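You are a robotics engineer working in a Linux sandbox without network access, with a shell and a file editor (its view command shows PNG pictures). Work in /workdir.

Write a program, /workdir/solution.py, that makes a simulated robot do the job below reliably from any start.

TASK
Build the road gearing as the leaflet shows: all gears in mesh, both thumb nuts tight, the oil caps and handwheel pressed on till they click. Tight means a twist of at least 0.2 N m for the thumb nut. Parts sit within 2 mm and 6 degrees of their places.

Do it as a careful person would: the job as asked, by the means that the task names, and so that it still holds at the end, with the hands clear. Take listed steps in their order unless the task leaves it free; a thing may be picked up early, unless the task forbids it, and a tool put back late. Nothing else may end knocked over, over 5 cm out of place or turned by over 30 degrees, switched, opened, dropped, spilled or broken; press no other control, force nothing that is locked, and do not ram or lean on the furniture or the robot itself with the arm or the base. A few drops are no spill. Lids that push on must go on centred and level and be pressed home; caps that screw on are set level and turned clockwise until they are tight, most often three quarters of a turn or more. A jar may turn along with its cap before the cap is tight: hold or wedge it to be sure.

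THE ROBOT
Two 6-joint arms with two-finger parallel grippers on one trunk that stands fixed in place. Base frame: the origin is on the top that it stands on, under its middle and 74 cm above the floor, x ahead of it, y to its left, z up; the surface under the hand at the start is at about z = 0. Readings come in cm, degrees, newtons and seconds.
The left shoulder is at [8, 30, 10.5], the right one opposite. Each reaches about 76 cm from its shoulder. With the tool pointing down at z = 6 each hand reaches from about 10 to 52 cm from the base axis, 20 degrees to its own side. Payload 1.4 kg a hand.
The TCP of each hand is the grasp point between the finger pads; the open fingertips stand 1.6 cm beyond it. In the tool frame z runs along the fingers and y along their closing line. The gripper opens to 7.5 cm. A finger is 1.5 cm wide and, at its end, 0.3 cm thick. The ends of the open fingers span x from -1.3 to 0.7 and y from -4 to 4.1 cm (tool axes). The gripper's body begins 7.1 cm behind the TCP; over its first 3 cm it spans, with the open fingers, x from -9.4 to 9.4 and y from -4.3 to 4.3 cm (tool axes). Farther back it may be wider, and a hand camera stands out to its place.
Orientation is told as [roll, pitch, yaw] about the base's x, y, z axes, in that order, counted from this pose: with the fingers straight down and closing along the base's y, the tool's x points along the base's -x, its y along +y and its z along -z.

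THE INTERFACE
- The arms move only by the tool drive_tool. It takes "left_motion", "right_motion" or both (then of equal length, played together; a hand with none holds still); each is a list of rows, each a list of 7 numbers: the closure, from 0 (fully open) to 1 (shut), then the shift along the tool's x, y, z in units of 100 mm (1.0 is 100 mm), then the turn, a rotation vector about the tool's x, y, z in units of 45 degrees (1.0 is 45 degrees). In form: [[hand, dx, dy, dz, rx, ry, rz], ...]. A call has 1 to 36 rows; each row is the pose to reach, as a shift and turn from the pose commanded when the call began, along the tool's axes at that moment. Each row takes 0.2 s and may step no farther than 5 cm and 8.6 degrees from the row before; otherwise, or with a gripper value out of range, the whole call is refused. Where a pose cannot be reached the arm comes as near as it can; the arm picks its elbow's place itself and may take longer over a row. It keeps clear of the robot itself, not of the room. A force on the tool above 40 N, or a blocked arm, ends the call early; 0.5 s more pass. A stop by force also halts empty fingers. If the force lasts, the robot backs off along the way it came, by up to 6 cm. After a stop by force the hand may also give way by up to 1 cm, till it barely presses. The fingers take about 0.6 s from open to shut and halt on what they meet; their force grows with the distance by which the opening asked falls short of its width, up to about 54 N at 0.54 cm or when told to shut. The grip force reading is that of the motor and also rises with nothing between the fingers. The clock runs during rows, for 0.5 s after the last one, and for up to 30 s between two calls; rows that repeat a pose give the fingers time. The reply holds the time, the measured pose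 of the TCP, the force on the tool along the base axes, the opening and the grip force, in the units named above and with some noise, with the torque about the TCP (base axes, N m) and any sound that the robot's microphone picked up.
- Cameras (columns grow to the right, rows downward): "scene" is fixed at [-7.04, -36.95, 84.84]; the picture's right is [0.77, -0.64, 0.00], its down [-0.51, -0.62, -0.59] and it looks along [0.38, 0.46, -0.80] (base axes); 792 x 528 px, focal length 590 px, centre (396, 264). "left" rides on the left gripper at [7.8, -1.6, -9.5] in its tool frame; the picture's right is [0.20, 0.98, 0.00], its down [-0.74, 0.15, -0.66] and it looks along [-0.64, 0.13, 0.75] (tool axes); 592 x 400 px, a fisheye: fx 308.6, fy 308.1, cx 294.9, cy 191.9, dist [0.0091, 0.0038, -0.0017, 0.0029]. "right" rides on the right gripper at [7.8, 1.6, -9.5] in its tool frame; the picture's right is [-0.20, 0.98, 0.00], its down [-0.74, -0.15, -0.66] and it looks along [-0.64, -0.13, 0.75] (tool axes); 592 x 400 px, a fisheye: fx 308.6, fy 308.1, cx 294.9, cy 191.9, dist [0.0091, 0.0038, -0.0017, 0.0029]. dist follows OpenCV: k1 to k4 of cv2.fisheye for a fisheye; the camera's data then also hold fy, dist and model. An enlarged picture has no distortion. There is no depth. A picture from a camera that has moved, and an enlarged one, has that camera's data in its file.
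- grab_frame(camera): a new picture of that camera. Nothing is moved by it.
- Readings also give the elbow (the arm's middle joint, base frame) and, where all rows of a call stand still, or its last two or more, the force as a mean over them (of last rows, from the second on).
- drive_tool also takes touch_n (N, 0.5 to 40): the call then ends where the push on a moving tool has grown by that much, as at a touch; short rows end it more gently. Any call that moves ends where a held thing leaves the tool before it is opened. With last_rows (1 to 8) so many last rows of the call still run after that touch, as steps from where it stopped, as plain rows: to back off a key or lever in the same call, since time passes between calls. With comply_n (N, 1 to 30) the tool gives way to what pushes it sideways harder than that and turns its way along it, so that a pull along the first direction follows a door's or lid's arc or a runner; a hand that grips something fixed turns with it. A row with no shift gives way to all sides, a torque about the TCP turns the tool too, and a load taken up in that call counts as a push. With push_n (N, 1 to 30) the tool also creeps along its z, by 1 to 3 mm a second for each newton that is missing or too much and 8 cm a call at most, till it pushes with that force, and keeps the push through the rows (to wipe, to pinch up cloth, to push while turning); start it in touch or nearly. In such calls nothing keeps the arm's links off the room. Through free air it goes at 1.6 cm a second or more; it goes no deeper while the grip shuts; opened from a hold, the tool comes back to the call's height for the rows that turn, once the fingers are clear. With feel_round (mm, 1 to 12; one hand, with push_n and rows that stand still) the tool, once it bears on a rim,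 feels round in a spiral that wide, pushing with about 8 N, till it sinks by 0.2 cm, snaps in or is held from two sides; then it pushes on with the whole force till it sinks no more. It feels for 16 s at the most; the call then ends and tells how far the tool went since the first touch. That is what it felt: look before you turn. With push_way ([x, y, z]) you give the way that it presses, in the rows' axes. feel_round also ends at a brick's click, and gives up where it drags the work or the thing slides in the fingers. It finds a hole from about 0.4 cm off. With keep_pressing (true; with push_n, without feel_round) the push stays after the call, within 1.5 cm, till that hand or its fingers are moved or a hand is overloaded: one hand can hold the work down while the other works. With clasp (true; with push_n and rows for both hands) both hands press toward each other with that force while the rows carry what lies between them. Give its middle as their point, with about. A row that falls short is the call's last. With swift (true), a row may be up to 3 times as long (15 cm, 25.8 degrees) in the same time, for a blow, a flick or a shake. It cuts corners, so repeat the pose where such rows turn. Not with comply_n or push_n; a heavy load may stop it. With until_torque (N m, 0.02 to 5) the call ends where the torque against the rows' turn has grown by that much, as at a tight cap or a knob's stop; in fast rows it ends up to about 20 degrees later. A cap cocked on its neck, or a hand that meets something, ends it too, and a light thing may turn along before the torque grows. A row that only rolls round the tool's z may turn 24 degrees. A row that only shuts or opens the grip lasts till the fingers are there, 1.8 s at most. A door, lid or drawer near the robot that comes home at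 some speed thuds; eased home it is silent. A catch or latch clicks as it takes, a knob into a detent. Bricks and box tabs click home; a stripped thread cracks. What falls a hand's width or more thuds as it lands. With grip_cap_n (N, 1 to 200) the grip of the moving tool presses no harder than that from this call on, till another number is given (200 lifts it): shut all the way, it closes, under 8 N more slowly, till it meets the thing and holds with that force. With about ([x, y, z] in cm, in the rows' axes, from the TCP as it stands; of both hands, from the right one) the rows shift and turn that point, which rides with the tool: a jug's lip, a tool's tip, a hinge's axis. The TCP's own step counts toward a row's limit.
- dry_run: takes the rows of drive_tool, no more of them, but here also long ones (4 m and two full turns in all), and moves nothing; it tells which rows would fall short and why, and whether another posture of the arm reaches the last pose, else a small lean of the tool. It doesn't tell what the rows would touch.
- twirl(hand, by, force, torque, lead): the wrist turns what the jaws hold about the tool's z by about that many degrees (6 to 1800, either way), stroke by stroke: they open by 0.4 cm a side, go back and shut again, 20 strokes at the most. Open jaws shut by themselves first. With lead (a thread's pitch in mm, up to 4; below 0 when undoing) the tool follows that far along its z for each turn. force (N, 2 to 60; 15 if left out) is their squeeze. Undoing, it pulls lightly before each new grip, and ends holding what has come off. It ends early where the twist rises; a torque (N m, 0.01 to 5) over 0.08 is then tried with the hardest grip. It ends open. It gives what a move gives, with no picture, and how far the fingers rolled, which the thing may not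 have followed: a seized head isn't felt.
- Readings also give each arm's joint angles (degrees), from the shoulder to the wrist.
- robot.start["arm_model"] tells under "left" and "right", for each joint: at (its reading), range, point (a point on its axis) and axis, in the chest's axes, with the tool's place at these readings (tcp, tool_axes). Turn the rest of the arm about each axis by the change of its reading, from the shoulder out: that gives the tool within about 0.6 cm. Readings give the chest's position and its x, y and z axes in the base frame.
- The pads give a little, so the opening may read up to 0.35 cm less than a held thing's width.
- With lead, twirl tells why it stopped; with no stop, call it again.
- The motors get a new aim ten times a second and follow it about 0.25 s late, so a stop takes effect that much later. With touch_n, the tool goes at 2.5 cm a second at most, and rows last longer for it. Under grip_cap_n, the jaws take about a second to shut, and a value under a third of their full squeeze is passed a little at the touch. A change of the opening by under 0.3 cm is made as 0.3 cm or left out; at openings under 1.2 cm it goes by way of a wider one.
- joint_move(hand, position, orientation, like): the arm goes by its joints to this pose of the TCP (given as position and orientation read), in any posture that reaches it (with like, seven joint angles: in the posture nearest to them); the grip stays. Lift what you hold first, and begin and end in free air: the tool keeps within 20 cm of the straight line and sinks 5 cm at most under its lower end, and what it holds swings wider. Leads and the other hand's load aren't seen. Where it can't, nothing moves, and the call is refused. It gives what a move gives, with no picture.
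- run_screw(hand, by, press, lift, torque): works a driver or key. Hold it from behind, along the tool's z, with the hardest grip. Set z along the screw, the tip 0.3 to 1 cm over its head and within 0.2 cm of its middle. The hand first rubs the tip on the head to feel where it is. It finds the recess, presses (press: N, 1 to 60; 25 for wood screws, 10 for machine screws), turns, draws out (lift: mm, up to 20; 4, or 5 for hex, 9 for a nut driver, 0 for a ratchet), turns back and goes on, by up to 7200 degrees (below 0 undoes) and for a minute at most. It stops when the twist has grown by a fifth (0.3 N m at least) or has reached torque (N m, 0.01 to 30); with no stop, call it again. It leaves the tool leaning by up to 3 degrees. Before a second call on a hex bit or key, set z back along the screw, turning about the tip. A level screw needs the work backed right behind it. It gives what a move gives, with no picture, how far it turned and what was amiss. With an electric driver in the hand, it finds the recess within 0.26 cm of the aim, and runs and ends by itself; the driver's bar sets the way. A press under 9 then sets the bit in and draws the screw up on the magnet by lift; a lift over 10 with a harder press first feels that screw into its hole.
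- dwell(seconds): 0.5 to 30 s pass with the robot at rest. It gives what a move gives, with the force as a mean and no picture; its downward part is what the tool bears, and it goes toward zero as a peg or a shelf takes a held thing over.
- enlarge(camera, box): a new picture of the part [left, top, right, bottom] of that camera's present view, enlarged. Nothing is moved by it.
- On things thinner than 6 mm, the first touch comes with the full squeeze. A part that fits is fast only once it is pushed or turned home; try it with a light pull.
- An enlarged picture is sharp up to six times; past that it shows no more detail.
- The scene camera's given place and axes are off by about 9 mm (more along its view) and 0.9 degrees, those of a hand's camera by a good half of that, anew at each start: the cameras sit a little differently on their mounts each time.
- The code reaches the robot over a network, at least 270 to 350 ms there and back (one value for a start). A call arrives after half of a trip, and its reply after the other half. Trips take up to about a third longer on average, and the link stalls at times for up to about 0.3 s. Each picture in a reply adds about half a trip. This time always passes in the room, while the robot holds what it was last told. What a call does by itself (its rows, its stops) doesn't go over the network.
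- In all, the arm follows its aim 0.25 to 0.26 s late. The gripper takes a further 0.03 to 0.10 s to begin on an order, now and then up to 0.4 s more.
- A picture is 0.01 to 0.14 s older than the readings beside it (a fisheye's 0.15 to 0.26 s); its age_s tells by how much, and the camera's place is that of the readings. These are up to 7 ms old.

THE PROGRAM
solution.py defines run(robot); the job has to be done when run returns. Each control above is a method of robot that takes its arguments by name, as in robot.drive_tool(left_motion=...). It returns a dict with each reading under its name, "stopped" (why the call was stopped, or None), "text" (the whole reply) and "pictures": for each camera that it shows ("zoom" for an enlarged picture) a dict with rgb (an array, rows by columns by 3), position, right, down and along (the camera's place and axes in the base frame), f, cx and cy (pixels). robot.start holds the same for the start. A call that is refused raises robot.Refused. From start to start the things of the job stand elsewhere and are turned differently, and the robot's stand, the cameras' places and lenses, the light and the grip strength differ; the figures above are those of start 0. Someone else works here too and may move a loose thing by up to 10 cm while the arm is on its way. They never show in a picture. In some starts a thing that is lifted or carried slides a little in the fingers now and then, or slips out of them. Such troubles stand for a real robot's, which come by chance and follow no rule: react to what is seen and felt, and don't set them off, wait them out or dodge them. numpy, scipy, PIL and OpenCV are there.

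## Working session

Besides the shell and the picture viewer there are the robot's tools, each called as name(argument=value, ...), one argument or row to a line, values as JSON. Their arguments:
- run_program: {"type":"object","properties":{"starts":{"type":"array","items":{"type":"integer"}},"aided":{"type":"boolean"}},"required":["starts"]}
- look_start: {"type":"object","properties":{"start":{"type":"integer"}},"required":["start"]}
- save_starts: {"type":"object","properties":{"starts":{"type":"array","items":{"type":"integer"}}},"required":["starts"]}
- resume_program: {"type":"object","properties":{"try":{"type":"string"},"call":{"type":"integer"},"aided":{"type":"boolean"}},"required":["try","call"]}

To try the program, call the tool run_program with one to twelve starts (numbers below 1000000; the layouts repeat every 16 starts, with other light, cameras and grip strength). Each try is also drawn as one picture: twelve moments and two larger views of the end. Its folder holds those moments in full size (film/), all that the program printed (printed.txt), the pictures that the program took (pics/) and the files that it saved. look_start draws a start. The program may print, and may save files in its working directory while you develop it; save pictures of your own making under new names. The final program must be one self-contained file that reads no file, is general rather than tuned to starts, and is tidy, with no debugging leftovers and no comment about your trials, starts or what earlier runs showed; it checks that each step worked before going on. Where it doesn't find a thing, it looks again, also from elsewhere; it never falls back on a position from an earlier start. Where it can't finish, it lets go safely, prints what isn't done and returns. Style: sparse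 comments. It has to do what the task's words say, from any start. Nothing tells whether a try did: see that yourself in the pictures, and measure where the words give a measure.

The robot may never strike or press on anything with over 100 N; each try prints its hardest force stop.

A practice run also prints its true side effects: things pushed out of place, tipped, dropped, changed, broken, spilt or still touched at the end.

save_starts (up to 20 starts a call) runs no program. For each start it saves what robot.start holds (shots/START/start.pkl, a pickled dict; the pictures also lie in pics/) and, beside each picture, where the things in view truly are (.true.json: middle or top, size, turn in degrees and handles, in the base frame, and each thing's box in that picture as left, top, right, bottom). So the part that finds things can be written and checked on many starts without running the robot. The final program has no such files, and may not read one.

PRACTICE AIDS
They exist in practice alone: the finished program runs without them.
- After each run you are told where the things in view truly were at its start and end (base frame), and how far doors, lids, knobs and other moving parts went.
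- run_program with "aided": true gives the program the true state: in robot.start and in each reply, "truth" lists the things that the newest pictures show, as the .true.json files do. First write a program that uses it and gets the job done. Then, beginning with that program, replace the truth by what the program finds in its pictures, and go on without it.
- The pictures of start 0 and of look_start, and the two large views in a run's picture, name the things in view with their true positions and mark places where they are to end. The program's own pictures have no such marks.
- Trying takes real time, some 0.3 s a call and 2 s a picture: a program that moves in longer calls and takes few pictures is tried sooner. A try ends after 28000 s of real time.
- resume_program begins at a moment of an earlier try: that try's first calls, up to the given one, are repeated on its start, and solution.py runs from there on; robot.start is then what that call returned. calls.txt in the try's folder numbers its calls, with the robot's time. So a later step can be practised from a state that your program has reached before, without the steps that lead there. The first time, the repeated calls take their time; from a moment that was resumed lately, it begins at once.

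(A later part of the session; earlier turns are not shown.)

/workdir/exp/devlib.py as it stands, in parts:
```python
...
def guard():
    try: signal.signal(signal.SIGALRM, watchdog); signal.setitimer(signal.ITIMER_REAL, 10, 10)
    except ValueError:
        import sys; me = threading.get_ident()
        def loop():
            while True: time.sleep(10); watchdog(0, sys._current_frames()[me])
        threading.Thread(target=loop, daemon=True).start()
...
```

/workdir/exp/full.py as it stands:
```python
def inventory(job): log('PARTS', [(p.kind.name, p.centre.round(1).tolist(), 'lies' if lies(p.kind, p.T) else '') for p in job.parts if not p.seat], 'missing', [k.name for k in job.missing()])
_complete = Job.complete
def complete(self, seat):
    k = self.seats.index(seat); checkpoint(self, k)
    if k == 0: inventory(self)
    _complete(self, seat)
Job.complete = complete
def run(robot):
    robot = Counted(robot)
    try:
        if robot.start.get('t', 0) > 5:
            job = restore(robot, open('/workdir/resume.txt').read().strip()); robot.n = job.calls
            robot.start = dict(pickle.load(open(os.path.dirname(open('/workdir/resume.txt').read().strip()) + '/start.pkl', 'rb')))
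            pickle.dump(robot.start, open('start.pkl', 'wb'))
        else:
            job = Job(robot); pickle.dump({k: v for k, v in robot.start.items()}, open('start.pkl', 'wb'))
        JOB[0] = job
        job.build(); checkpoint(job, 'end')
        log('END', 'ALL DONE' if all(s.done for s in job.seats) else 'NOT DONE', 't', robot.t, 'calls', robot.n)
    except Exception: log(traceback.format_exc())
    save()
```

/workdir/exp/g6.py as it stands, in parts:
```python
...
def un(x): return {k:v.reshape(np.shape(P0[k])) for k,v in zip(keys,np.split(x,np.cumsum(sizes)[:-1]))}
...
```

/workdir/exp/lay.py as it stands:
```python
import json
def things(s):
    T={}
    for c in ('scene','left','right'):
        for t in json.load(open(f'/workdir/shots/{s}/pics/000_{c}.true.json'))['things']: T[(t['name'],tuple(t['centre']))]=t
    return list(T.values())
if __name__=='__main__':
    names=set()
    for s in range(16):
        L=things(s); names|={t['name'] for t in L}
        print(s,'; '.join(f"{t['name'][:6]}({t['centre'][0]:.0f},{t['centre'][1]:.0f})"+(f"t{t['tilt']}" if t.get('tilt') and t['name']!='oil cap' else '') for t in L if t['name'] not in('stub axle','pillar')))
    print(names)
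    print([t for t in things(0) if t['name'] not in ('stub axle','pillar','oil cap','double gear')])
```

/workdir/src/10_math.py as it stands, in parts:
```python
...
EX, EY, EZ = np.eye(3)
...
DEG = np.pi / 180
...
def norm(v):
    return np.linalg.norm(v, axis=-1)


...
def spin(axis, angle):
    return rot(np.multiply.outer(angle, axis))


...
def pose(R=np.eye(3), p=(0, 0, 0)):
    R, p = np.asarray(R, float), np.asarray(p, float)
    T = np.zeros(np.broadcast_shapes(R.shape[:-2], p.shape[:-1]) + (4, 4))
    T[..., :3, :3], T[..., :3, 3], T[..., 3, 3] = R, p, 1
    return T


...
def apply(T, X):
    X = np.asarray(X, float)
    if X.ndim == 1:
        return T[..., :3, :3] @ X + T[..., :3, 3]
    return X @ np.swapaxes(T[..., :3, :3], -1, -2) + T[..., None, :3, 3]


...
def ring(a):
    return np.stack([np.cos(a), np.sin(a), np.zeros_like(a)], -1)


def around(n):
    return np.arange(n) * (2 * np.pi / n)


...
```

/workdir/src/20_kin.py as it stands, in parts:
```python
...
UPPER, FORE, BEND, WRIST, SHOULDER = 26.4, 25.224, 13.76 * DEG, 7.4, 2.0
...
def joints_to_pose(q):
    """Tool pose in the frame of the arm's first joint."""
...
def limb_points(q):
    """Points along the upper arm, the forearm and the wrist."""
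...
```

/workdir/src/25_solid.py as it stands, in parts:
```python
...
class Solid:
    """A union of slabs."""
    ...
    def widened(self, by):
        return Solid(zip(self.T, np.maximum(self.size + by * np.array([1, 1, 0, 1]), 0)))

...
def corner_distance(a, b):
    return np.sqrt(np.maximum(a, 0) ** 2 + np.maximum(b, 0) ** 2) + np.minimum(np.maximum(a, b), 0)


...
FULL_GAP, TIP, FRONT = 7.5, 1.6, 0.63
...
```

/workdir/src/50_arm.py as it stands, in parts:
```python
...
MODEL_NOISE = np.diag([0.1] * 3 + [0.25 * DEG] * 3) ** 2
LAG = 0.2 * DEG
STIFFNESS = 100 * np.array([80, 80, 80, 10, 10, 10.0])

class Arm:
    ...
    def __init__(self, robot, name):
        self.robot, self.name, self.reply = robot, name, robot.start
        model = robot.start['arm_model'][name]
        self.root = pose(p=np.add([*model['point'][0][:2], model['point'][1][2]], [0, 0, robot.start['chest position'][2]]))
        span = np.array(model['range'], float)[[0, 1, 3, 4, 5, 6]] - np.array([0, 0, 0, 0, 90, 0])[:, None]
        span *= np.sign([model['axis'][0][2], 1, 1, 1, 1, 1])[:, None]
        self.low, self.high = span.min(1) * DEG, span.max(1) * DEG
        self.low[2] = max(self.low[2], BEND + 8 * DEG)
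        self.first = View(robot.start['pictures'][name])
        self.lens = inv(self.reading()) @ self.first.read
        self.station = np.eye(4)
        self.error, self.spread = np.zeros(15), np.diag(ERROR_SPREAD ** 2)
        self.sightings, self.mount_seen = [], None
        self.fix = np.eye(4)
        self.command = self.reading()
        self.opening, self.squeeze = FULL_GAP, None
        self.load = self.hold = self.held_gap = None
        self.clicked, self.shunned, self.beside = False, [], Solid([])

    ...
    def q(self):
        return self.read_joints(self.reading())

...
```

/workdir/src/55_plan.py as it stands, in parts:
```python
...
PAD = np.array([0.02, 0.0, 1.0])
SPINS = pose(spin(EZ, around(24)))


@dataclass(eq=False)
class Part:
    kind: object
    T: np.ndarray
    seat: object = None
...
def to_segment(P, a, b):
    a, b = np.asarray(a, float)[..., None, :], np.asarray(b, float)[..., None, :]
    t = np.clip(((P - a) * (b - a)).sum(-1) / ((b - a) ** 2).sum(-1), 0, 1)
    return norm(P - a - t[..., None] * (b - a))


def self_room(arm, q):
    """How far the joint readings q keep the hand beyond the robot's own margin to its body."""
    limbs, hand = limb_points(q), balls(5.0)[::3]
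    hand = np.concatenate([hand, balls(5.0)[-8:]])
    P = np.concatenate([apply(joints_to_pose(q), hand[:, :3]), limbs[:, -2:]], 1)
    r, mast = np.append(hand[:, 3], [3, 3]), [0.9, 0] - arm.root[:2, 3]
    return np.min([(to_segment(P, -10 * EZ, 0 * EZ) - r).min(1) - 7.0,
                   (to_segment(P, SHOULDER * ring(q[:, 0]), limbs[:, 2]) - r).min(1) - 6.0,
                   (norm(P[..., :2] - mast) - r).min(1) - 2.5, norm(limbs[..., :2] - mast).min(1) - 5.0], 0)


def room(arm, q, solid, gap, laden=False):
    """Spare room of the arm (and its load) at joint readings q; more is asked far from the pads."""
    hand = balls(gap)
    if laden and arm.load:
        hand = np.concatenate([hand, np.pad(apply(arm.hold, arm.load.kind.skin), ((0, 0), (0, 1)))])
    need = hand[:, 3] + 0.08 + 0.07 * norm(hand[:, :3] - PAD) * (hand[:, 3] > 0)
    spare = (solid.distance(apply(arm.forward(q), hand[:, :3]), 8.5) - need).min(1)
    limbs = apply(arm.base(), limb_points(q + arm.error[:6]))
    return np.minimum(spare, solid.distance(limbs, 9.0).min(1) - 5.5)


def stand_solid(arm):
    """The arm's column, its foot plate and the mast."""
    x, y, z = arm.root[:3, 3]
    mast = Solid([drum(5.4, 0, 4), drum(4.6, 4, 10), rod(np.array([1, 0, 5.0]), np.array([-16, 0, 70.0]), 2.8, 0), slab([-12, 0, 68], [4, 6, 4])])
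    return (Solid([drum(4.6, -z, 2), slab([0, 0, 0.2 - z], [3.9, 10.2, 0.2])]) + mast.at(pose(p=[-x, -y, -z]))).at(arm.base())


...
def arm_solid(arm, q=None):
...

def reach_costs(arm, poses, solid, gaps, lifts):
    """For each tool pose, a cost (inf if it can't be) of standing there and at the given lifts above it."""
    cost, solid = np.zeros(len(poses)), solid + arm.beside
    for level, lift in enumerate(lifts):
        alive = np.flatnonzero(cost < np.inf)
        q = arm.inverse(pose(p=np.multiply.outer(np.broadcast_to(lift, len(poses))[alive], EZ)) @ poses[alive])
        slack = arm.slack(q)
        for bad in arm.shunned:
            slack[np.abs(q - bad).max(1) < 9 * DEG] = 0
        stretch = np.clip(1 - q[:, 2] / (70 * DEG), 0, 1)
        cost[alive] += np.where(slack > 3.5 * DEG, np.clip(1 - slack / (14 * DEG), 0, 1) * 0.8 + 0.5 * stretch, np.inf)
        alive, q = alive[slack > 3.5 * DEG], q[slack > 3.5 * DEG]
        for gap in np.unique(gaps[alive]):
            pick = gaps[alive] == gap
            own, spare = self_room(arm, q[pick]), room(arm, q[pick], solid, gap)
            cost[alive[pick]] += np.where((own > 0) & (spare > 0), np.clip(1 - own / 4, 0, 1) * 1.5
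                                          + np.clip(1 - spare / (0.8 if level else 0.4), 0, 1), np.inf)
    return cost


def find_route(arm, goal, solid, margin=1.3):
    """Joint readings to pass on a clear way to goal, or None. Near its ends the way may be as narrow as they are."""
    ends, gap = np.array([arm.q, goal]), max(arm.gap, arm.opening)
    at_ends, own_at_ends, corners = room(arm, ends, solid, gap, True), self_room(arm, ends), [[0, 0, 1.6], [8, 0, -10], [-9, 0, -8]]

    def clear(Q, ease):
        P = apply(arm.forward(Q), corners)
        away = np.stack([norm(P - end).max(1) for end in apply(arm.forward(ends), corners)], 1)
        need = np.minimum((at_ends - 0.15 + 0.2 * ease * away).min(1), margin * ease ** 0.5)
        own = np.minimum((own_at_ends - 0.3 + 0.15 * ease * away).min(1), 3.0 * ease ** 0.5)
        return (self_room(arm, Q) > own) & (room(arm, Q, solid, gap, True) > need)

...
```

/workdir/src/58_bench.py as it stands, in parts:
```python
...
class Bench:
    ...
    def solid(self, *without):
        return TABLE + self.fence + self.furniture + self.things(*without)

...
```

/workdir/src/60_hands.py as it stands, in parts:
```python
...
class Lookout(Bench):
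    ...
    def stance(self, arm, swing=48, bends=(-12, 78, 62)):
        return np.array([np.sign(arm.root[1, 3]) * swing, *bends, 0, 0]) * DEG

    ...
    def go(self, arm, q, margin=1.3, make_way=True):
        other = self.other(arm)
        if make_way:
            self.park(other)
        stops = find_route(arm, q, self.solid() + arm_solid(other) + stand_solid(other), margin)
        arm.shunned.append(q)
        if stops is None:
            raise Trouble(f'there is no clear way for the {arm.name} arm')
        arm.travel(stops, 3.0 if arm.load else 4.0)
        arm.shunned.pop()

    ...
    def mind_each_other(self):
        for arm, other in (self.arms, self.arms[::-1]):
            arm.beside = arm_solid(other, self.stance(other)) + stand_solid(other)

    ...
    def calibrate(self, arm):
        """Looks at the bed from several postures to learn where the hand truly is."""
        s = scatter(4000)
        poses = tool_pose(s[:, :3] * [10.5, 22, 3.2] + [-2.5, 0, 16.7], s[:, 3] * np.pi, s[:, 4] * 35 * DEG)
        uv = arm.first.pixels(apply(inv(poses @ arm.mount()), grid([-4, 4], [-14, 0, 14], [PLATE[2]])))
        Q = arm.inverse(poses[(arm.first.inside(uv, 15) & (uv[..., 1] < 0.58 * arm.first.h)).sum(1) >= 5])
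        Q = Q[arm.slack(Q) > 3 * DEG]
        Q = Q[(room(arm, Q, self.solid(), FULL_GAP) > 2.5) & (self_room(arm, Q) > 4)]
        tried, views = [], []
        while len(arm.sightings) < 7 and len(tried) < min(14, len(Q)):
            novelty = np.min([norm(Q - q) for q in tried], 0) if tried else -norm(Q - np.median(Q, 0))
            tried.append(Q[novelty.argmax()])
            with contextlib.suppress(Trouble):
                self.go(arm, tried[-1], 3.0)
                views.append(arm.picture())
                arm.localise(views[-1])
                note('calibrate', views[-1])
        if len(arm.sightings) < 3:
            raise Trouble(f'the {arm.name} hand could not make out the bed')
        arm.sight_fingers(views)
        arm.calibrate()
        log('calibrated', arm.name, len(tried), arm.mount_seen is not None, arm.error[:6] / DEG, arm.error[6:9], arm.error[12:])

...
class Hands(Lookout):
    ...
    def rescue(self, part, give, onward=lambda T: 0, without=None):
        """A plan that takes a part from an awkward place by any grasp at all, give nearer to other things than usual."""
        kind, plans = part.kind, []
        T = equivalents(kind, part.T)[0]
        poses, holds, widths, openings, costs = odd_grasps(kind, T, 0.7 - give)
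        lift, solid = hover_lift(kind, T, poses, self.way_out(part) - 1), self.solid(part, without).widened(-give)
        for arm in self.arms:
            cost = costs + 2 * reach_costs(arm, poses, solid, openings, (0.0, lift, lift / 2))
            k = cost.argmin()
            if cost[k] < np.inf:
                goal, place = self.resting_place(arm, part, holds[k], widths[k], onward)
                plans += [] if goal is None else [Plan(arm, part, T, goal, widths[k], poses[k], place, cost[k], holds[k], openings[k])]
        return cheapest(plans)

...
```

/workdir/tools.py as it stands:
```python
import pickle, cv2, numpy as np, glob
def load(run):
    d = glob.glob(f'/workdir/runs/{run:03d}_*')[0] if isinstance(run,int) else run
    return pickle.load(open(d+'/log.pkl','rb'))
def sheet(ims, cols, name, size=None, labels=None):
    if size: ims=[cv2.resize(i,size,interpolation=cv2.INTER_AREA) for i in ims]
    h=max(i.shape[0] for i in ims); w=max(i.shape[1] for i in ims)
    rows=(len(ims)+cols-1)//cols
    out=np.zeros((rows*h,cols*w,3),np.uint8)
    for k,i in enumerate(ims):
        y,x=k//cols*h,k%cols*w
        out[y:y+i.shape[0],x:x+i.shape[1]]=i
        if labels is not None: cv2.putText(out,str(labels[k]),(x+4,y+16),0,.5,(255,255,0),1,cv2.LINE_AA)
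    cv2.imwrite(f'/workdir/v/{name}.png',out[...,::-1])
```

```bash
cd /workdir && cat exp/g5.py exp/mock.py; ls -la /tmp/guard.pkl /tmp/gx.pkl; cat lg show
```

```text
from dev import *
import sys
from scipy.optimize import least_squares
S=pickle.load(open('/tmp/guard.pkl','rb'))
Q=np.array([s['q'] for s in S]); ROOT=np.array([s['root'] for s in S]); OQ=np.array([s['other'] for s in S]); OROOT=np.array([s['oroot'] for s in S])
FREE=np.array([s['free'] for s in S]); GAP=np.array([s[sys.argv[1] if len(sys.argv)>1 else 'gap'] for s in S]); MODE=np.array([s['mode'] for s in S]); WHY=np.array([s['why'][-4:] for s in S])
T=ROOT@joints_to_pose(Q)
def frames(root,q):
    return dict(base=root@pose(p=[0,0,-10.5]), l1=root@pose(spin(EZ,q[:,0])), up=root@pose(spin(EZ,q[:,0]))@pose(spin(EY,q[:,1]),[SHOULDER,0,0]))
F=[{k:inv(v)@T for k,v in frames(r,q).items()} for r,q in((ROOT,Q),(OROOT,OQ))]
def rbox(P,c,h,r):
    a=np.abs(P-c)-h; return norm(np.maximum(a,0))+np.minimum(a.max(-1),0)-r
def taper(P,a0,b0,a1,b1,z0,z1,r,cx=0,cx1=0):
    t=np.clip((P[...,2]-z0)/(z1-z0),0,1); a,b=a0+(a1-a0)*t,b0+(b1-b0)*t
    inz=(P[...,2]>z0)&(P[...,2]<z1)
    dx=(np.abs(P[...,0]-cx-(cx1-cx)*t)-a); dy=(np.abs(P[...,1])-b)*np.where(P[...,2]<z1+3,1/np.hypot(1,(b1-b0)/(z1-z0)),1)
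    d=np.stack([dx,dy,np.maximum(P[...,2]-z1,z0-P[...,2]-3)],-1); return norm(np.maximum(d,0))+np.minimum(d.max(-1),0)-r
P0=dict(base=[2.5,9,2,2,6,1.8], l1=[1,0,-2,1.5,1.5,2,2.5], up=[1.5,1.5,1.5,1.5,0,26,2.5,0,0], mast=[.9,-.26,3.5,5.8,4,10.5,4.8],
  fing=[[.1,.15,1.3,.4],[-.9,.3,.5,.4],[.1,.5,-1.5,.6],[-3,.6,-2,.6],[-.3,1,-4.5,1],[-6,1,-4.5,1]],
  body=[[-8.4,3.2,-7.9,1.4],[-.6,3.2,-7.9,1.4],[-4.4,0,-11.5,3.6],[-4.4,0,-17,3.6],[3,0,-11.5,1.6],[-8.4,0,-8,1.4]],
  cam=[[8.3,-.3,-10.2,2],[8.3,3,-10.2,2],[8.3,1.6,-12,1.5]])
keys=list(P0); sizes=[np.size(P0[k]) for k in keys]; x0=np.concatenate([np.ravel(P0[k]) for k in keys]).astype(float)
def un(x): return {k:v.reshape(np.shape(P0[k])) for k,v in zip(keys,np.split(x,np.cumsum(sizes)[:-1]))}
SIDE=-np.sign(ROOT[:,1,3])
def dists(x):
    p=un(x); n=len(Q); B=[]
    for s in(-1,1):
        f=np.tile(p['fing'],(n,1,1)); f[...,1]=s*(f[...,1]+GAP[:,None]/2); B+=[f,np.tile(p['body']*[1,s,1,1],(n,1,1))]
    c=np.tile(p['cam'],(n,1,1)); c[...,1]*=SIDE[:,None]; B=np.concatenate(B+[c],1); X,r=B[...,:3],B[...,3]
    ap=lambda M:X@np.swapaxes(M[:,:3,:3],1,2)+M[:,None,:3,3]
    out=[]
    for f in F:
        b=p['base']; out.append(taper(ap(f['base']),*b[:4],.5,b[4],b[5])-r)
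        b=p['l1']; out.append(rbox(ap(f['l1']),b[:3],b[3:6],b[6])-r)
        b=p['up']; out.append(taper(ap(f['up']),*b[:7],b[7],b[8])-r)
    W=ap(T); m=p['mast']
    rad=norm(W[...,:2]-[m[0],0])
    out.append(np.minimum(np.minimum(corner_distance(rad-m[3],W[...,2]-m[4]),corner_distance(rad-m[6],W[...,2]-m[5])),norm(W[...,:2]-np.stack([m[0]+m[1]*(W[...,2]-5),0*rad],-1))-m[2])-r)
    return np.stack(out,1)
def res(x,k=.15):
    d=dists(x).reshape(len(Q),-1); m=d.min(1); d=m-k*np.log(np.exp(-(d-m[:,None])/k).sum(1)) if k else m
    return np.concatenate([np.where(FREE,np.minimum(d,0),d),.12*(x-x0)])
if __name__=='__main__':
    x=x0
    for k,fs in((.4,1),(.1,.4)):
        x=least_squares(lambda x:res(x,k),x,loss='soft_l1',f_scale=fs,max_nfev=14).x
        e=res(x,0)[:len(Q)]; print(np.percentile(e[~FREE],[.5,2,16,50,84,98,99.5]),'free',np.percentile(e[FREE],[.5,2,10]),flush=True)
    for k,v in un(x).items(): print(k,v.round(2).tolist())
    d=dists(x); a=d.min(2).argmin(1); b=d.min(1).argmin(1)
    for k in range(7):
        s=(a==k)&~FREE
        if s.sum(): print(k,s.sum(),np.percentile(e[s],[2,16,50,84,98]),(WHY[s]=='body').mean())
    print(np.bincount(b[~FREE]))
    pickle.dump(x,open('/tmp/gx.pkl','wb'))
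# kinematic stand-in for the robot: follows commands exactly, no contacts, blank pictures
import pickle, json, numpy as np, sys, os
from lay import things
def make(G, s):
    pose,inv,twist,DEG=G['pose'],G['inv'],G['twist'],G['DEG']; Rot=G['Rotation']
    class Mock:
        class Refused(Exception): pass
        def __init__(self):
            self.start=pickle.load(open(f'/workdir/shots/{s}/start.pkl','rb')); self.start['truth']=things(s)
            self.r={k:v for k,v in self.start.items() if k not in('pictures','arm_model')}; self.T={}; self.lens={}; self.width={}
            for h in ('left','right'):
                self.T[h]=pose(Rot.from_euler('xyz',self.r[h+'_orientation'],degrees=True).as_matrix()@G['DOWN'],self.r[h+'_position'])
                self.lens[h]=inv(self.T[h])@G['View'](self.start['pictures'][h]).read
        def reply(self):
            for h,T in self.T.items():
                self.r[h+'_position']=T[:3,3].tolist(); self.r[h+'_orientation']=Rot.from_matrix(T[:3,:3]@G['DOWN']).as_euler('xyz',degrees=True).tolist()
            return dict(self.r,text='',stopped=None)
        def drive_tool(self,**k):
            for h in self.T:
                rows=k.get(h+'_motion')
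                if rows:
                    rows=np.array(rows); assert 1<=len(rows)<=36 and np.isfinite(rows).all() and 0<=rows[:,0].min() and rows[:,0].max()<=1
                    P=np.concatenate([np.eye(4)[None],twist(rows[:,1:]*[10,10,10,45*DEG,45*DEG,45*DEG])]); d=G['untwist'](inv(P[:-1])@P[1:])
                    if G['norm'](d[:,:3]).max()>5 or G['norm'](d[:,3:]).max()>8.6*DEG: raise self.Refused(f'step too long {d}')
                    self.T[h]=self.T[h]@P[-1]; self.r[h+'_finger_gap']=max(7.5*(1-rows[-1,0]),self.width.get(h,0)); self.r['t']+=.2*len(rows)+.9
            return self.reply()
        def dry_run(self,**k): return dict(text='every row is in reach')
        def grab_frame(self,camera):
            p=dict(self.start['pictures'][camera]); self.r['t']+=.5
            if camera!='scene':
                C=self.T[camera]@self.lens[camera]; p.update(position=C[:3,3],right=C[:3,0],down=C[:3,1],along=C[:3,2])
            return dict(self.reply(),pictures={camera:p})
        def enlarge(self,camera,box):
            r=self.grab_frame(camera); r['pictures']={'zoom':r['pictures'][camera]}; return r
    return Mock()
-rw-r--r-- 1 agent agent 767285 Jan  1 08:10 /tmp/guard.pkl
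-rw-r--r-- 1 agent agent    791 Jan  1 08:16 /tmp/gx.pkl
#!/bin/bash
# ./lg RUN FROM [N]  : log from a checkpoint on
awk "/CHECKPOINT $2 /{p=1} p||\"$2\"==\"-\"" /workdir/runs/$1/log.txt | sed -e 's/stopped in row \([0-9]*\) ([a-z]* hand): the force on the tool changed.*as far along as th/touch \1/' -e 's/stopped in row \([0-9]*\) ([a-z]* hand): the torque grew.*measured one/torque \1/' | grep -v "guess" | awk '/^   #/{printf "%s", $1" "; next} {print}' | cut -c1-${4:-200} | head -${3:-100}
#!/bin/bash
# ./show RUNDIR "1 2 3" [cols] [size]
cd /workdir; ./py -c "
from dev import *
show('/workdir/runs/$1',[int(x) for x in '$2'.split()],'a',${3:-4},${4:-440})"
```

```bash
cd /workdir && cat dev.py | head -60; grep -l "left the tool" runs/*/log.txt; grep -B12 -A6 "left the tool" runs/017_start3/log.txt | cut -c1-220 | head -40; grep -B6 -A3 "left the tool" runs/012*/log.txt | cut -c1-220 | head -30
```

```text
import glob as _g, pickle, time
for _f in sorted(_g.glob('/workdir/src/[0-9]*.py')): exec(compile(open(_f).read(),_f,'exec'))
from tools import *
np.set_printoptions(precision=2, suppress=True, linewidth=170)
def read_pose(r,h):
    a=np.radians(r[h+'_orientation']); return pose(spin(EZ,a[2])@spin(EY,a[1])@spin(EX,a[0])@DOWN,r[h+'_position'])
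def overlay(v, items, z=1):
    im=np.ascontiguousarray(np.clip(v.img,0,255).astype(np.uint8))
    if z!=1: im=cv2.resize(im,None,fx=z,fy=z,interpolation=cv2.INTER_CUBIC)
    for k,X in enumerate(items):
        col=[(0,255,255),(255,0,255),(0,255,0),(255,255,0)][k%4]
        for u in v.project(X):
            if abs(u).max()<5000: cv2.circle(im,tuple(int(x) for x in ((u+.5)*z-.5)*8),7,col,-1,cv2.LINE_AA,3)
    return im
def view_of(d):
    v=View.__new__(View); v.img=(d['rgb'] if d['rgb'].ndim==3 else cv2.imdecode(d['rgb'],1)).astype(np.float32); v.h,v.w=v.img.shape[:2]; v.f,v.c,v.k,v.T,v.read,v.q=d['f'],d['c'],d['k'],d['T'],d['read'],d['q']
    v.hidden=np.zeros((v.h,v.w),np.uint8); v.tensors={}; v.d=d; v.arm=None
    return v

KINDS_BY_NAME = {k.name: k for k in (AXLE, PINION, SHORT, TALL, DOUBLE, FINAL, PILLAR, NUT, CAP, WHEEL, BRIDGE)}
def log(*a): print(*[np.round(x, 2).tolist() if isinstance(x, (np.ndarray, float, np.floating)) else x for x in a])
def note(*a): pass
def show(run, ids, name='a', cols=4, size=440):
    L=load(run); ims=[]
    for i in ids:
        d=L[i]; v=view_of(d); items=[]
        if d.get('fit') is not None: items=[apply(d['fit'],outline_of(KINDS_BY_NAME[d['kind']],v)(d['fit']).X)]
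        im=overlay(v,items); ims.append(cv2.resize(im,(size,int(size*v.h/v.w)),interpolation=cv2.INTER_AREA))
    sheet(ims,cols,name,None,[f"{i} {L[i]['tag']} {L[i].get('score') or 0:.2f}" for i in ids])
runs/013_start3/log.txt
runs/017_start3/log.txt
  lower [0.04, -0.09, 0.03] F [0.0, -0.6, 3.0] M [0.04, 0.03, 0.04]
  bed 165 0.76
  sight [-0.1, 0.0, -0.02] [0.18, -0.36, -0.21]
   #133 sight
   #134 placed
  placed [0.09, 0.05, -0.02] tilt 0.06 0.59
CHECKPOINT 5 call 208 t 433.9 real 385
MOUNT tall spacer -7.15 left cost 0.32 from [-1.17, 20.55, 1.0] to [0.0, -7.15, 3.6] slant [0.23, 0.0] t 433.9
   #135 look
  look [0.68, 0.45] [-0.31, 0.2, -0.11]
  descent [0.12, 0.04, -0.07] F [-0.7, -0.3, 0.2]
  gap 1.88 of 2 force 26.7 [-0.3, -0.4, -1.2]
  stopped: stopped in row 1 (left hand): the held thing left the tool; the commanded pose is now the measured one [-1.3, -0.6, -0.2]
TROUBLE the tall spacer slipped out of the fingers  ['advance:2094', 'insert:2108', 'go:1505', 'travel:945', 'follow:936', 'play:931', 'drive:915']
    guess short spacer  0.89 0.25 0.61
    guess short spacer lies 0.88 0.35 0.52
    guess oil cap  0.82 0.23 0.42
    guess oil cap lies 0.78 0.23 0.46
    guess tall spacer  0.76 0.31 0.62
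```

```bash
cd /workdir && cat > exp/g8.py <<'EOF'
from g6 import *
x=pickle.load(open('/tmp/gx.pkl','rb'))
for k,v in un(x).items(): print(k,v.round(2).tolist())
EOF
./py exp/g8.py; cat py
```

```text
base [0.04, 1.4, 0.85, 7.74, 3.4, 3.2]
l1 [1.0, -0.2, 0.62, 3.82, 0.48, 2.26]
up [0.39, 12.78, -0.2, 0.04, 13.22, 4.44]
mast [0.09, -0.43, 3.04, 5.09, 5.57, 8.7, 3.5]
fing [[-0.6, -0.01, 0.0, 0.77], [-3.39, 0.64, -2.75, 0.92], [0.1, 0.48, -2.56, 0.87], [-5.24, 0.93, -5.27, 1.52], [-0.03, 1.43, -5.65, 1.18], [-8.7, 1.94, -6.28, 0.56]]
body [[-7.74, 3.09, -7.77, 1.0], [-0.86, 2.72, -7.82, 1.4], [-7.36, 0.72, -8.34, 2.48], [-4.43, 0.54, -8.42, 3.32], [-4.98, -0.02, -16.57, 3.02]]
cam [[9.27, 1.37, -11.43, 0.51], [8.49, 2.32, -11.18, 0.88]]
limb [3.5, 3.5, 4.69]
#!/bin/bash
cd /workdir; PYTHONPATH=$PYTHONPATH:/workdir:/workdir/exp OMP_NUM_THREADS=1 OPENBLAS_NUM_THREADS=1 python3 "$@"
```

```bash
cd /workdir && grep -B8 -A3 "left the tool" runs/013_start3/log.txt | cut -c1-220 | head -30; for r in runs/012_* runs/017_*; do echo $r; grep -E "hold " $r/log.txt | awk '{print}' | python3 -c "
import sys,re,numpy as np
for l in sys.stdin:
    m=re.findall(r'\[([^\]]*)\]',l)
    if len(m)<2: continue
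    a,b=[np.array(eval(x)) for x in m[:2]]
    if np.abs(a).max()>.25 or np.abs(b).max()>3: print('   ',l.strip())
"; done; grep -n "left the tool" runs/*/calls.txt | cut -c1-300; head -c 600 runs/017_start3/calls.txt
```

```text
   #12 look thumb nut 0.62
     seen [-0.11, 0.1, 8.49] [-0.68, -0.7, 57.29]
   stroke 10 total -2582 foot [-0.02, 0.14, 8.11] F [0.4, -0.6, 1.8] M [0.01, 0.02, 0.11] gap 2.67  t 755.6
   #13 look thumb nut 0.59
     seen [-0.09, 0.1, 8.52] [-0.81, -0.75, 57.29]
   stroke 11 total -2831 foot [-0.02, 0.18, 8.17] F [0.3, -0.9, 1.1] M [0.07, 0.06, 0.11] gap 2.67  t 783.0
   #14 look thumb nut 0.6
     seen [-0.09, 0.11, 8.53] [-0.77, -0.74, 57.29]
   stroke 12 total -3048 foot [-0.9, -1.78, 7.98] F [1.2, -0.1, 0.3] M [0.0, 0.06, -0.02] gap 0.0 stopped in row 8 (left hand): the held thing left the tool; the commanded pose is now the  t 808.4
   #15 look thumb nut 0.6
     seen [-0.07, 0.07, 8.52] [0.16, -1.14, 57.28]
   stroke 13 total -3182 foot [1.85, -1.05, 8.26] F [0.5, -0.2, -0.6] M [0.01, -0.03, 0.0] gap 0.0 stopped in row 20 (left hand): the held thing left the tool; the commanded pose is now the t 828.9
  sight False [0.0, 0.0, 0.0] [0.0, 0.0, 0.0]
   #16 sight  
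   #17 look thumb nut 0.65
runs/012_start13
runs/012_start2
runs/012_start3
    hold change [0.2, 0.01, -0.27] foot [0.19, 0.0, -0.26] tilt [0.09, -0.2, -0.03] score 0.68
runs/012_start7
runs/017_start0
    hold 0.61 foot [-0.08, -0.07, 0.31] turn [0.6, -0.64, -0.34]
    hold 0.61 foot [0.18, 0.01, 0.29] turn [0.06, 0.86, 0.01]
    hold 0.5 foot [0.06, 0.01, -0.04] turn [-0.23, 4.45, 0.11]
    hold 0.54 foot [0.34, 0.0, -0.05] turn [-0.26, 0.87, -0.02]
    hold 0.59 foot [0.27, 0.0, -0.13] turn [0.19, 0.4, 0.48]
runs/017_start2
    hold 0.59 foot [-0.43, -0.03, 0.31] turn [0.49, -3.75, -0.14]
    hold 0.46 foot [-0.39, 0.01, 0.56] turn [-0.66, -1.24, -0.23]
    hold 0.67 foot [-0.28, 0.01, 0.26] turn [-0.05, -1.95, -0.09]
    hold 0.66 foot [-0.27, 0.0, 0.29] turn [0.05, -6.59, 0.08]
    hold 0.64 foot [-0.06, 0.01, 0.15] turn [-0.14, -6.45, -0.21]
    hold 0.57 foot [-0.78, 0.07, 0.42] turn [-2.36, -18.13, 0.15]
    hold 0.57 foot [-0.13, -0.05, 0.11] turn [-0.14, -5.13, -0.17]
runs/017_start3
    hold 0.66 foot [-0.14, 0.02, 0.28] turn [0.0, -0.51, 0.0]
    hold 0.59 foot [-0.06, -0.02, 0.26] turn [0.45, -0.42, 0.1]
runs/017_start7
1 3.9 s drive_tool
2 8.0 s drive_tool
3 9.2 s drive_tool
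4 13.2 s drive_tool
5 13.6 s grab_frame
6 14.2 s enlarge
7 14.7 s grab_frame
8 15.7 s enlarge
9 16.5 s enlarge
10 17.7 s enlarge
11 18.6 s grab_frame
12 19.2 s enlarge
13 20.0 s enlarge
14 21.1 s enlarge
15 22.0 s enlarge
16 23.2 s enlarge
17 24.1 s enlarge
18 24.9 s enlarge
19 25.8 s enlarge
20 26.7 s enlarge
21 27.3 s enlarge
22 28.2 s enlarge
23 28.9 s enlarge
24 29.9 s enlarge
25 31.8 s drive_tool
26 36.0 s drive_tool
27 40.4 s drive_tool
28 40.8 s grab_frame
29 46.4 s drive_tool
30 48.2 s drive_tool
31 48.6 s grab_frame
32 54.2 s dr
```

```bash
cd /workdir && git init -q 2>/dev/null; printf 'runs/\nshots/\nv/\npics/\nstart0/\n__pycache__/\nsolution.py\n' > .gitignore; git add -A >/dev/null 2>&1; git -c user.name=a -c user.email=a@b commit -qm "state at run 017" 2>&1 | tail -1
python3 - <<'EOF'
import re
p='/workdir/src/55_plan.py'; s=open(p).read()
a=s.index('def self_room('); b=s.index('def room(')
s=s[:a]+'''def to_box(P, half):
    return norm(np.maximum(np.abs(P) - half, 0))


def self_room(arm, q, gap):
    """How far the joint readings q keep the hand beyond the margin that the robot keeps to its own body."""
    half = np.concatenate([FINGER_GUARD + [0, gap / 2, 0, 0], BODY_GUARD])
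    hand = np.concatenate([half, half * [1, -1, 1, 1], LENS_GUARD * [1, np.sign(arm.lens[1, 3]), 1, 1]])
    root, r, rooms = arm.root[:3, 3], np.append(hand[:, 3], np.full(8, 4.7)), []
    for Q, allowance in ((q, 0.0), (q + arm.error[:6], 0.5)):
        limbs, P = limb_points(Q), apply(joints_to_pose(Q), hand[:, :3])
        own = np.min([to_box(P + root[2] * EZ, FOOT_GUARD) - 3.2, to_box(P @ spin(EZ, Q[:, 0]) - EX, [0.6, 3.8, 0.6]) - 2.3,
                      to_segment(P, (SHOULDER + 0.4) * ring(Q[:, 0]), limbs[:, 2]) - 4.4], 0)
        P = np.concatenate([P, limbs[:, 2:]], 1) + root
        other = P - root * [1, -1, 0]
        rest = np.min([to_box(other, FOOT_GUARD) - 3.2, corner_distance(norm(other[..., :2]) - 4.1, np.abs(other[..., 2] - root[2]) - 0.6) - 2.3,
                       corner_distance(norm(P[..., :2]) - 5.1, P[..., 2] - 5.6),
                       to_segment(P, [0.3, 0, 8.7], [-17, 0, 70]) - 3.4], 0)
        rooms.append(np.minimum((own - hand[:, 3]).min(1), (rest - r).min(1)) + allowance)
    return np.minimum(*rooms) - arm.caution


'''+s[b:]
s=s.replace('''SPINS = pose(spin(EZ, around(24)))
''','''SPINS = pose(spin(EZ, around(24)))
FINGER_GUARD = np.array([[-0.6, 0, 0, 0.8], [-3.4, 0.6, -2.8, 0.9], [0.1, 0.5, -2.6, 0.9], [-5.2, 0.9, -5.3, 1.5], [0, 1.4, -5.6, 1.2],
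                         [-8.7, 1.9, -6.3, 0.6]])
BODY_GUARD = np.array([[-7.7, 3.1, -7.8, 1], [-0.9, 2.7, -7.8, 1.4], [-7.4, 0.7, -8.3, 2.5], [-4.4, 0.5, -8.4, 3.3], [-5, 0, -16.6, 3]])
LENS_GUARD = np.array([[9.3, 1.4, -11.4, 0.5], [8.5, 2.3, -11.2, 0.9]])
FOOT_GUARD = np.array([0.85, 7.75, 4.8])
''')
s=s.replace('''def reach_costs(arm, poses, solid, gaps, lifts):''','''def reach_costs(arm, poses, solid, gaps, lifts, give=0.0):''')
s=s.replace('''own, spare = self_room(arm, q[pick]), room(arm, q[pick], solid, gap)''','''own, spare = self_room(arm, q[pick], gap) + 2 * give, room(arm, q[pick], solid, gap)''')
s=s.replace("np.clip(1 - own / 4, 0, 1) * 1.5","np.clip(1 - own / 3, 0, 1) * 1.5")
s=s.replace("self_room(arm, ends), [[0","self_room(arm, ends, gap), [[0")
s=s.replace("3.0 * ease ** 0.5)\n        return (self_room(arm, Q) > own)","2.0 * ease ** 0.5)\n        return (self_room(arm, Q, gap) > own)")
open(p,'w').write(s)
p='/workdir/src/60_hands.py'; s=open(p).read()
s=s.replace("(self_room(arm, Q) > 4)","(self_room(arm, Q, FULL_GAP) > 3)")
s=s.replace("self.solid() + arm_solid(other) + stand_solid(other), margin)","self.solid() + arm_solid(other), margin)")
s=s.replace("arm_solid(other, self.stance(other)) + stand_solid(other)","arm_solid(other, self.stance(other))")
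s=s.replace("reach_costs(arm, poses, solid, openings, (0.0, lift, lift / 2))","reach_costs(arm, poses, solid, openings, (0.0, lift, lift / 2), give)")
open(p,'w').write(s)
p='/workdir/src/50_arm.py'; s=open(p).read()
s=s.replace("self.clicked, self.shunned, self.beside = False, [], Solid([])","self.clicked, self.shunned, self.caution, self.beside = False, [], CAUTION, Solid([])")
s=s.replace("LAG = 0.2 * DEG\n","LAG, CAUTION = 0.2 * DEG, 0.8\n")
open(p,'w').write(s)
EOF
cat > exp/g9.py <<'EOF'
from dev import *
S=pickle.load(open('/tmp/guard.pkl','rb'))
class A: pass
out=[]
for s in S:
    a=A(); a.root=s['root']; a.error=np.zeros(15); a.caution=0; a.lens=pose(p=[7.8,-1.6*np.sign(s['root'][1,3]),-9.5]); a.base=lambda a=a:a.root; a.forward=lambda q,a=a:a.root@joints_to_pose(q)
    o=A(); o.root=s['oroot']; o.error=np.zeros(15); o.base=lambda o=o:o.root; o.forward=lambda q,o=o:o.root@joints_to_pose(q); a.load=None
    out.append((self_room(a,s['q'][None],s['gap'])[0],room(a,s['q'][None],arm_solid(o,s['other']),s['gap'])[0],s['free']))
out=np.array(out); e=np.minimum(out[:,0],out[:,1]+.8); fr=out[:,2]>0
print(np.percentile(e[~fr],[.5,2,16,50,84,95,98,99.5]),np.percentile(e[fr],[.5,2,10]))
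for i in np.argsort(-np.where(fr,-9,e))[:25]: s=S[i]; print(s['mode'],s['why'][-12:],out[i,:2],s['q']/DEG,(s['root']@joints_to_pose(s['q']))[:3,3],s['root'][1,3].round())
EOF
./py exp/g9.py
```

```text
bash: line 365: git: command not found
[-2.05 -1.62 -0.44  0.01  0.3   0.52  0.82  1.37] [-2.52 -1.59 -0.68]
general robot's body [2.82 3.5 ] [-110.54  -16.77  134.69   49.96   52.25   61.33] [8.7  6.45 9.01] 30.0
other he other arm [2.59 2.04] [-88.46  33.02  76.52  31.29  40.59  37.51] [ 16.19 -22.27  11.  ] 30.0
other he other arm [2.2  1.68] [-88.43  36.3   66.16  56.54   8.5  -92.59] [ 14.21 -21.14  10.74] 30.0
general robot's body [2.15 3.5 ] [-101.75  -13.48  136.66   49.96   22.08   67.74] [4.17 9.04 3.42] 30.0
general robot's body [2.14 3.5 ] [-100.7    -5.9   133.6    68.38   26.09  -64.14] [13.93 13.45  7.28] 30.0
other he other arm [2.04 2.39] [-85.2   46.63  69.75  40.7   38.1   20.9 ] [ 19.21 -19.44   1.73] 30.0
other he other arm [4.21 1.08] [-84.56  41.69  59.02  41.39  31.56   4.77] [ 19.54 -23.61  11.69] 30.0
general robot's body [1.46 3.5 ] [-100.25   -1.42  137.78   65.8    33.7   -53.71] [15.69 15.12  6.45] 30.0
other he other arm [1.45 1.7 ] [-85.33  44.7   61.24  49.84  37.38  53.46] [ 17.55 -21.96   6.45] 30.0
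other he other arm [1.75 0.62] [-86.17  41.73  76.66  12.82  41.71   7.35] [ 20.38 -25.46   7.26] 30.0
other robot's body [1.41 3.5 ] [-65.33  51.69  70.66  46.29 -53.07 103.7 ] [ 12.62 -22.42   5.33] 30.0
other robot's body [1.39 2.47] [-71.33  47.37  63.38  58.6  -26.2   85.84] [ 11.3  -20.9    5.22] 30.0
other robot's body [1.37 1.35] [-67.94  65.65  40.31  68.86 -43.11  97.55] [ 12.54 -24.89   3.97] 30.0
own robot's body [1.37 3.5 ] [ 52.99   9.41 124.52  80.34   8.28 -11.94] [ 10.12 -19.07   6.7 ] -30.0
own robot's body [1.36 3.5 ] [-43.05  11.15 127.17  76.79 -12.03  16.52] [10.81 19.09  5.37] 30.0
other he other arm [1.31 1.49] [-85.62  42.18  65.66  39.72  47.25  41.2 ] [ 20.28 -22.32   8.95] 30.0
general robot's body [1.31 3.5 ] [-29.04  25.9  125.95  77.49 -13.6   39.57] [ 12.22 -41.04   3.14] -30.0
general robot's body [1.28 3.5 ] [ 119.94   -6.99  117.59   77.77  -45.88 -101.59] [ 3.02 -6.92 11.71] -30.0
general robot's body [1.25 3.5 ] [ 96.54  -1.51 132.16  67.    -2.49 -16.42] [  4.06 -17.66   3.85] -30.0
other robot's body [1.23 3.5 ] [-66.61  58.61  58.83  54.15 -51.12 111.11] [ 12.69 -24.58   4.01] 30.0
general robot's body [1.21 3.5 ] [ 60.19  23.15 114.54  49.57  50.78 -57.79] [7.23 2.81 6.09] -30.0
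other robot's body [1.2  1.99] [-69.64  48.64  64.58  56.89 -32.62  92.35] [ 11.57 -21.42   5.05] 30.0
general robot's body [1.19 3.5 ] [-11.52 -36.42 154.82  56.4    5.17 -80.31] [19.05 33.28  1.81] 30.0
own robot's body [1.17 3.5 ] [ 73.85 -14.02 131.4   75.47 -11.63 -22.82] [ 10.62 -20.08   7.64] -30.0
other robot's body [1.12 1.05] [-71.87  51.71  57.91  53.44 -26.89  83.46] [ 11.71 -24.14   4.74] 30.0
```

```bash
cd /workdir && mkdir -p bak && python3 - <<'EOF'
p='/workdir/src/55_plan.py'; s=open(p).read()
s=s.replace("""        rooms.append(np.minimum((own - hand[:, 3]).min(1), (rest - r).min(1)) + allowance)
    return np.minimum(*rooms) - arm.caution""","""        rooms += [room.min(1) + allowance for room in (own - hand[:, 3], rest - r, norm(P[:, -8:, :2]) - 8.6)]
    return np.min(rooms, 0) - arm.caution""")
s=s.replace("[room.min(1) + allowance for room in","[d.min(1) + allowance for d in")
open(p,'w').write(s)
p='/workdir/src/60_hands.py'; s=open(p).read()
s=s.replace("self.solid() + arm_solid(other), margin)","self.solid() + arm_solid(other).widened(1.2), margin)")
s=s.replace("arm.beside = arm_solid(other, self.stance(other))","arm.beside = arm_solid(other, self.stance(other)).widened(1.5)")
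open(p,'w').write(s)
EOF
sed -i "s/arm_solid(o,s\['other'\]),/arm_solid(o,s['other']).widened(1.5),/" exp/g9.py; ./py exp/g9.py | head -12; cp -r src bak/src_a; ./mk exp/full.py; (./py exp/t1.py 0 4 10 > /tmp/m1.txt 2>&1 &  ./py exp/t1.py 11 13 14 > /tmp/m2.txt 2>&1; wait); cat /tmp/m1.txt /tmp/m2.txt
```

```text
[-4.22 -2.72 -0.91 -0.04  0.28  0.48  0.65  1.15] [-6.45 -5.47 -1.97]
general robot's body [2.36 3.5 ] [-110.54  -16.77  134.69   49.96   52.25   61.33] [8.7  6.45 9.01] 30.0
general robot's body [1.48 3.5 ] [-101.75  -13.48  136.66   49.96   22.08   67.74] [4.17 9.04 3.42] 30.0
other robot's body [1.41 3.09] [-65.33  51.69  70.66  46.29 -53.07 103.7 ] [ 12.62 -22.42   5.33] 30.0
other robot's body [1.39 0.97] [-71.33  47.37  63.38  58.6  -26.2   85.84] [ 11.3  -20.9    5.22] 30.0
own robot's body [1.37 3.5 ] [ 52.99   9.41 124.52  80.34   8.28 -11.94] [ 10.12 -19.07   6.7 ] -30.0
own robot's body [1.36 3.5 ] [-43.05  11.15 127.17  76.79 -12.03  16.52] [10.81 19.09  5.37] 30.0
general robot's body [1.31 3.5 ] [-29.04  25.9  125.95  77.49 -13.6   39.57] [ 12.22 -41.04   3.14] -30.0
general robot's body [1.28 3.5 ] [ 119.94   -6.99  117.59   77.77  -45.88 -101.59] [ 3.02 -6.92 11.71] -30.0
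other robot's body [1.23 2.13] [-66.61  58.61  58.83  54.15 -51.12 111.11] [ 12.69 -24.58   4.01] 30.0
general robot's body [1.21 3.5 ] [ 60.19  23.15 114.54  49.57  50.78 -57.79] [7.23 2.81 6.09] -30.0
other robot's body [1.2  0.49] [-69.64  48.64  64.58  56.89 -32.62  92.35] [ 11.57 -21.42   5.05] 30.0
== start 0 14
RELAY oil cap -2.05 right cost 9.34 from [-8.8, -20.15, 0.9] to [-13.19, -5.93, 0.85] slant [18.0, 18.0] t 1156.3
RELAY oil cap -7.15 right cost 12.78 from [-12.8, -30.65, 0.9] to [-13.19, -8.07, 0.85] slant [6.0, 6.0] t 1248.3
END ALL DONE t 1338.3 calls 585
== start 4 17
RELAY oil cap 3.04 right cost 9.45 from [8.5, -16.55, 0.9] to [-16.83, -9.3, 0.85] slant [12.0, 12.0] t 1126.8
RELAY oil cap -2.05 right cost 11.61 from [19.89, -3.23, 0.85] to [-16.83, -9.3, 0.85] slant [6.0, 6.0] t 1220.7
RESCUE 0.0 oil cap opening 2.4 width 1.7
RELAY oil cap -7.15 right cost 10.96 from [-12.2, -29.05, 0.9] to [-13.19, -8.07, 0.85] slant [23.76, 18.34] t 1312.9
END ALL DONE t 1410.8 calls 606
== start 10 17
WHY oil cap [3.2, -17.85, 0.9] axis [-0.96, 0.28, 0.0] takes [] puts [('left', [-78, -72, -66, -60, -54, -48, -42, -36, -30, -24, -18, -12, -6, 0, 6, 12, 18, 24, 30, 36, 42, 48]), ('right', [-78, -72, -66, -60, -54, -48, -42, -36, -30, -24, -18, -12, -6, 0, 6, 12, 18, 24, 30, 36, 42, 48])]
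TROUBLE there is no way to take the oil cap  ['advance:2105']
EXIT search oil cap
== start 11 16
RELAY bearing bridge 0.0 left cost 7.58 from [8.98, -2.77, 1.2] to [-1.0, 35.0, 0.0] slant [9.27, 6.0] t 393.3
RELAY oil cap -2.05 left cost 9.87 from [20.09, 4.29, 0.85] to [3.02, 23.37, 0.85] slant [0.0, 0.0] t 1202.9
RESCUE 0.0 oil cap opening 2.4 width 1.7
RELAY oil cap -7.15 right cost 6.78 from [-11.5, -32.15, 0.9] to [8.54, 22.06, 0.85] slant [32.35, 32.14] t 1289.5
END ALL DONE t 1393.9 calls 603
== start 13 15
RELAY oil cap -2.05 left cost 8.72 from [17.0, 20.16, 0.85] to [-13.19, -2.93, 0.85] slant [0.0, 0.0] t 1175.8
RESCUE 0.0 oil cap opening 2.6 width 1.7
RELAY oil cap -7.15 right cost 1.87 from [-7.2, -29.55, 0.8] to [-13.19, -11.07, 0.85] slant [7.46, 7.46] t 1266.8
END ALL DONE t 1357.6 calls 578
== start 14 16
RESCUE 0.0 short spacer opening 2.8 width 2
RELAY short spacer -2.05 right cost 4.77 from [3.4, -18.15, 0.5] to [-10.0, -7.0, 0.0] slant [8.47, 8.47] t 156.0
RELAY oil cap -2.05 right cost 10.77 from [-9.15, -36.0, 0.85] to [16.81, 0.07, 0.85] slant [24.0, 24.0] t 1207.5
RESCUE 0.0 oil cap opening 3.0 width 1.7
RELAY oil cap -7.15 right cost 4.69 from [-7.1, -31.75, 0.9] to [16.81, 0.07, 0.85] slant [10.87, 5.2] t 1294.8
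END ALL DONE t 1381.9 calls 599
```

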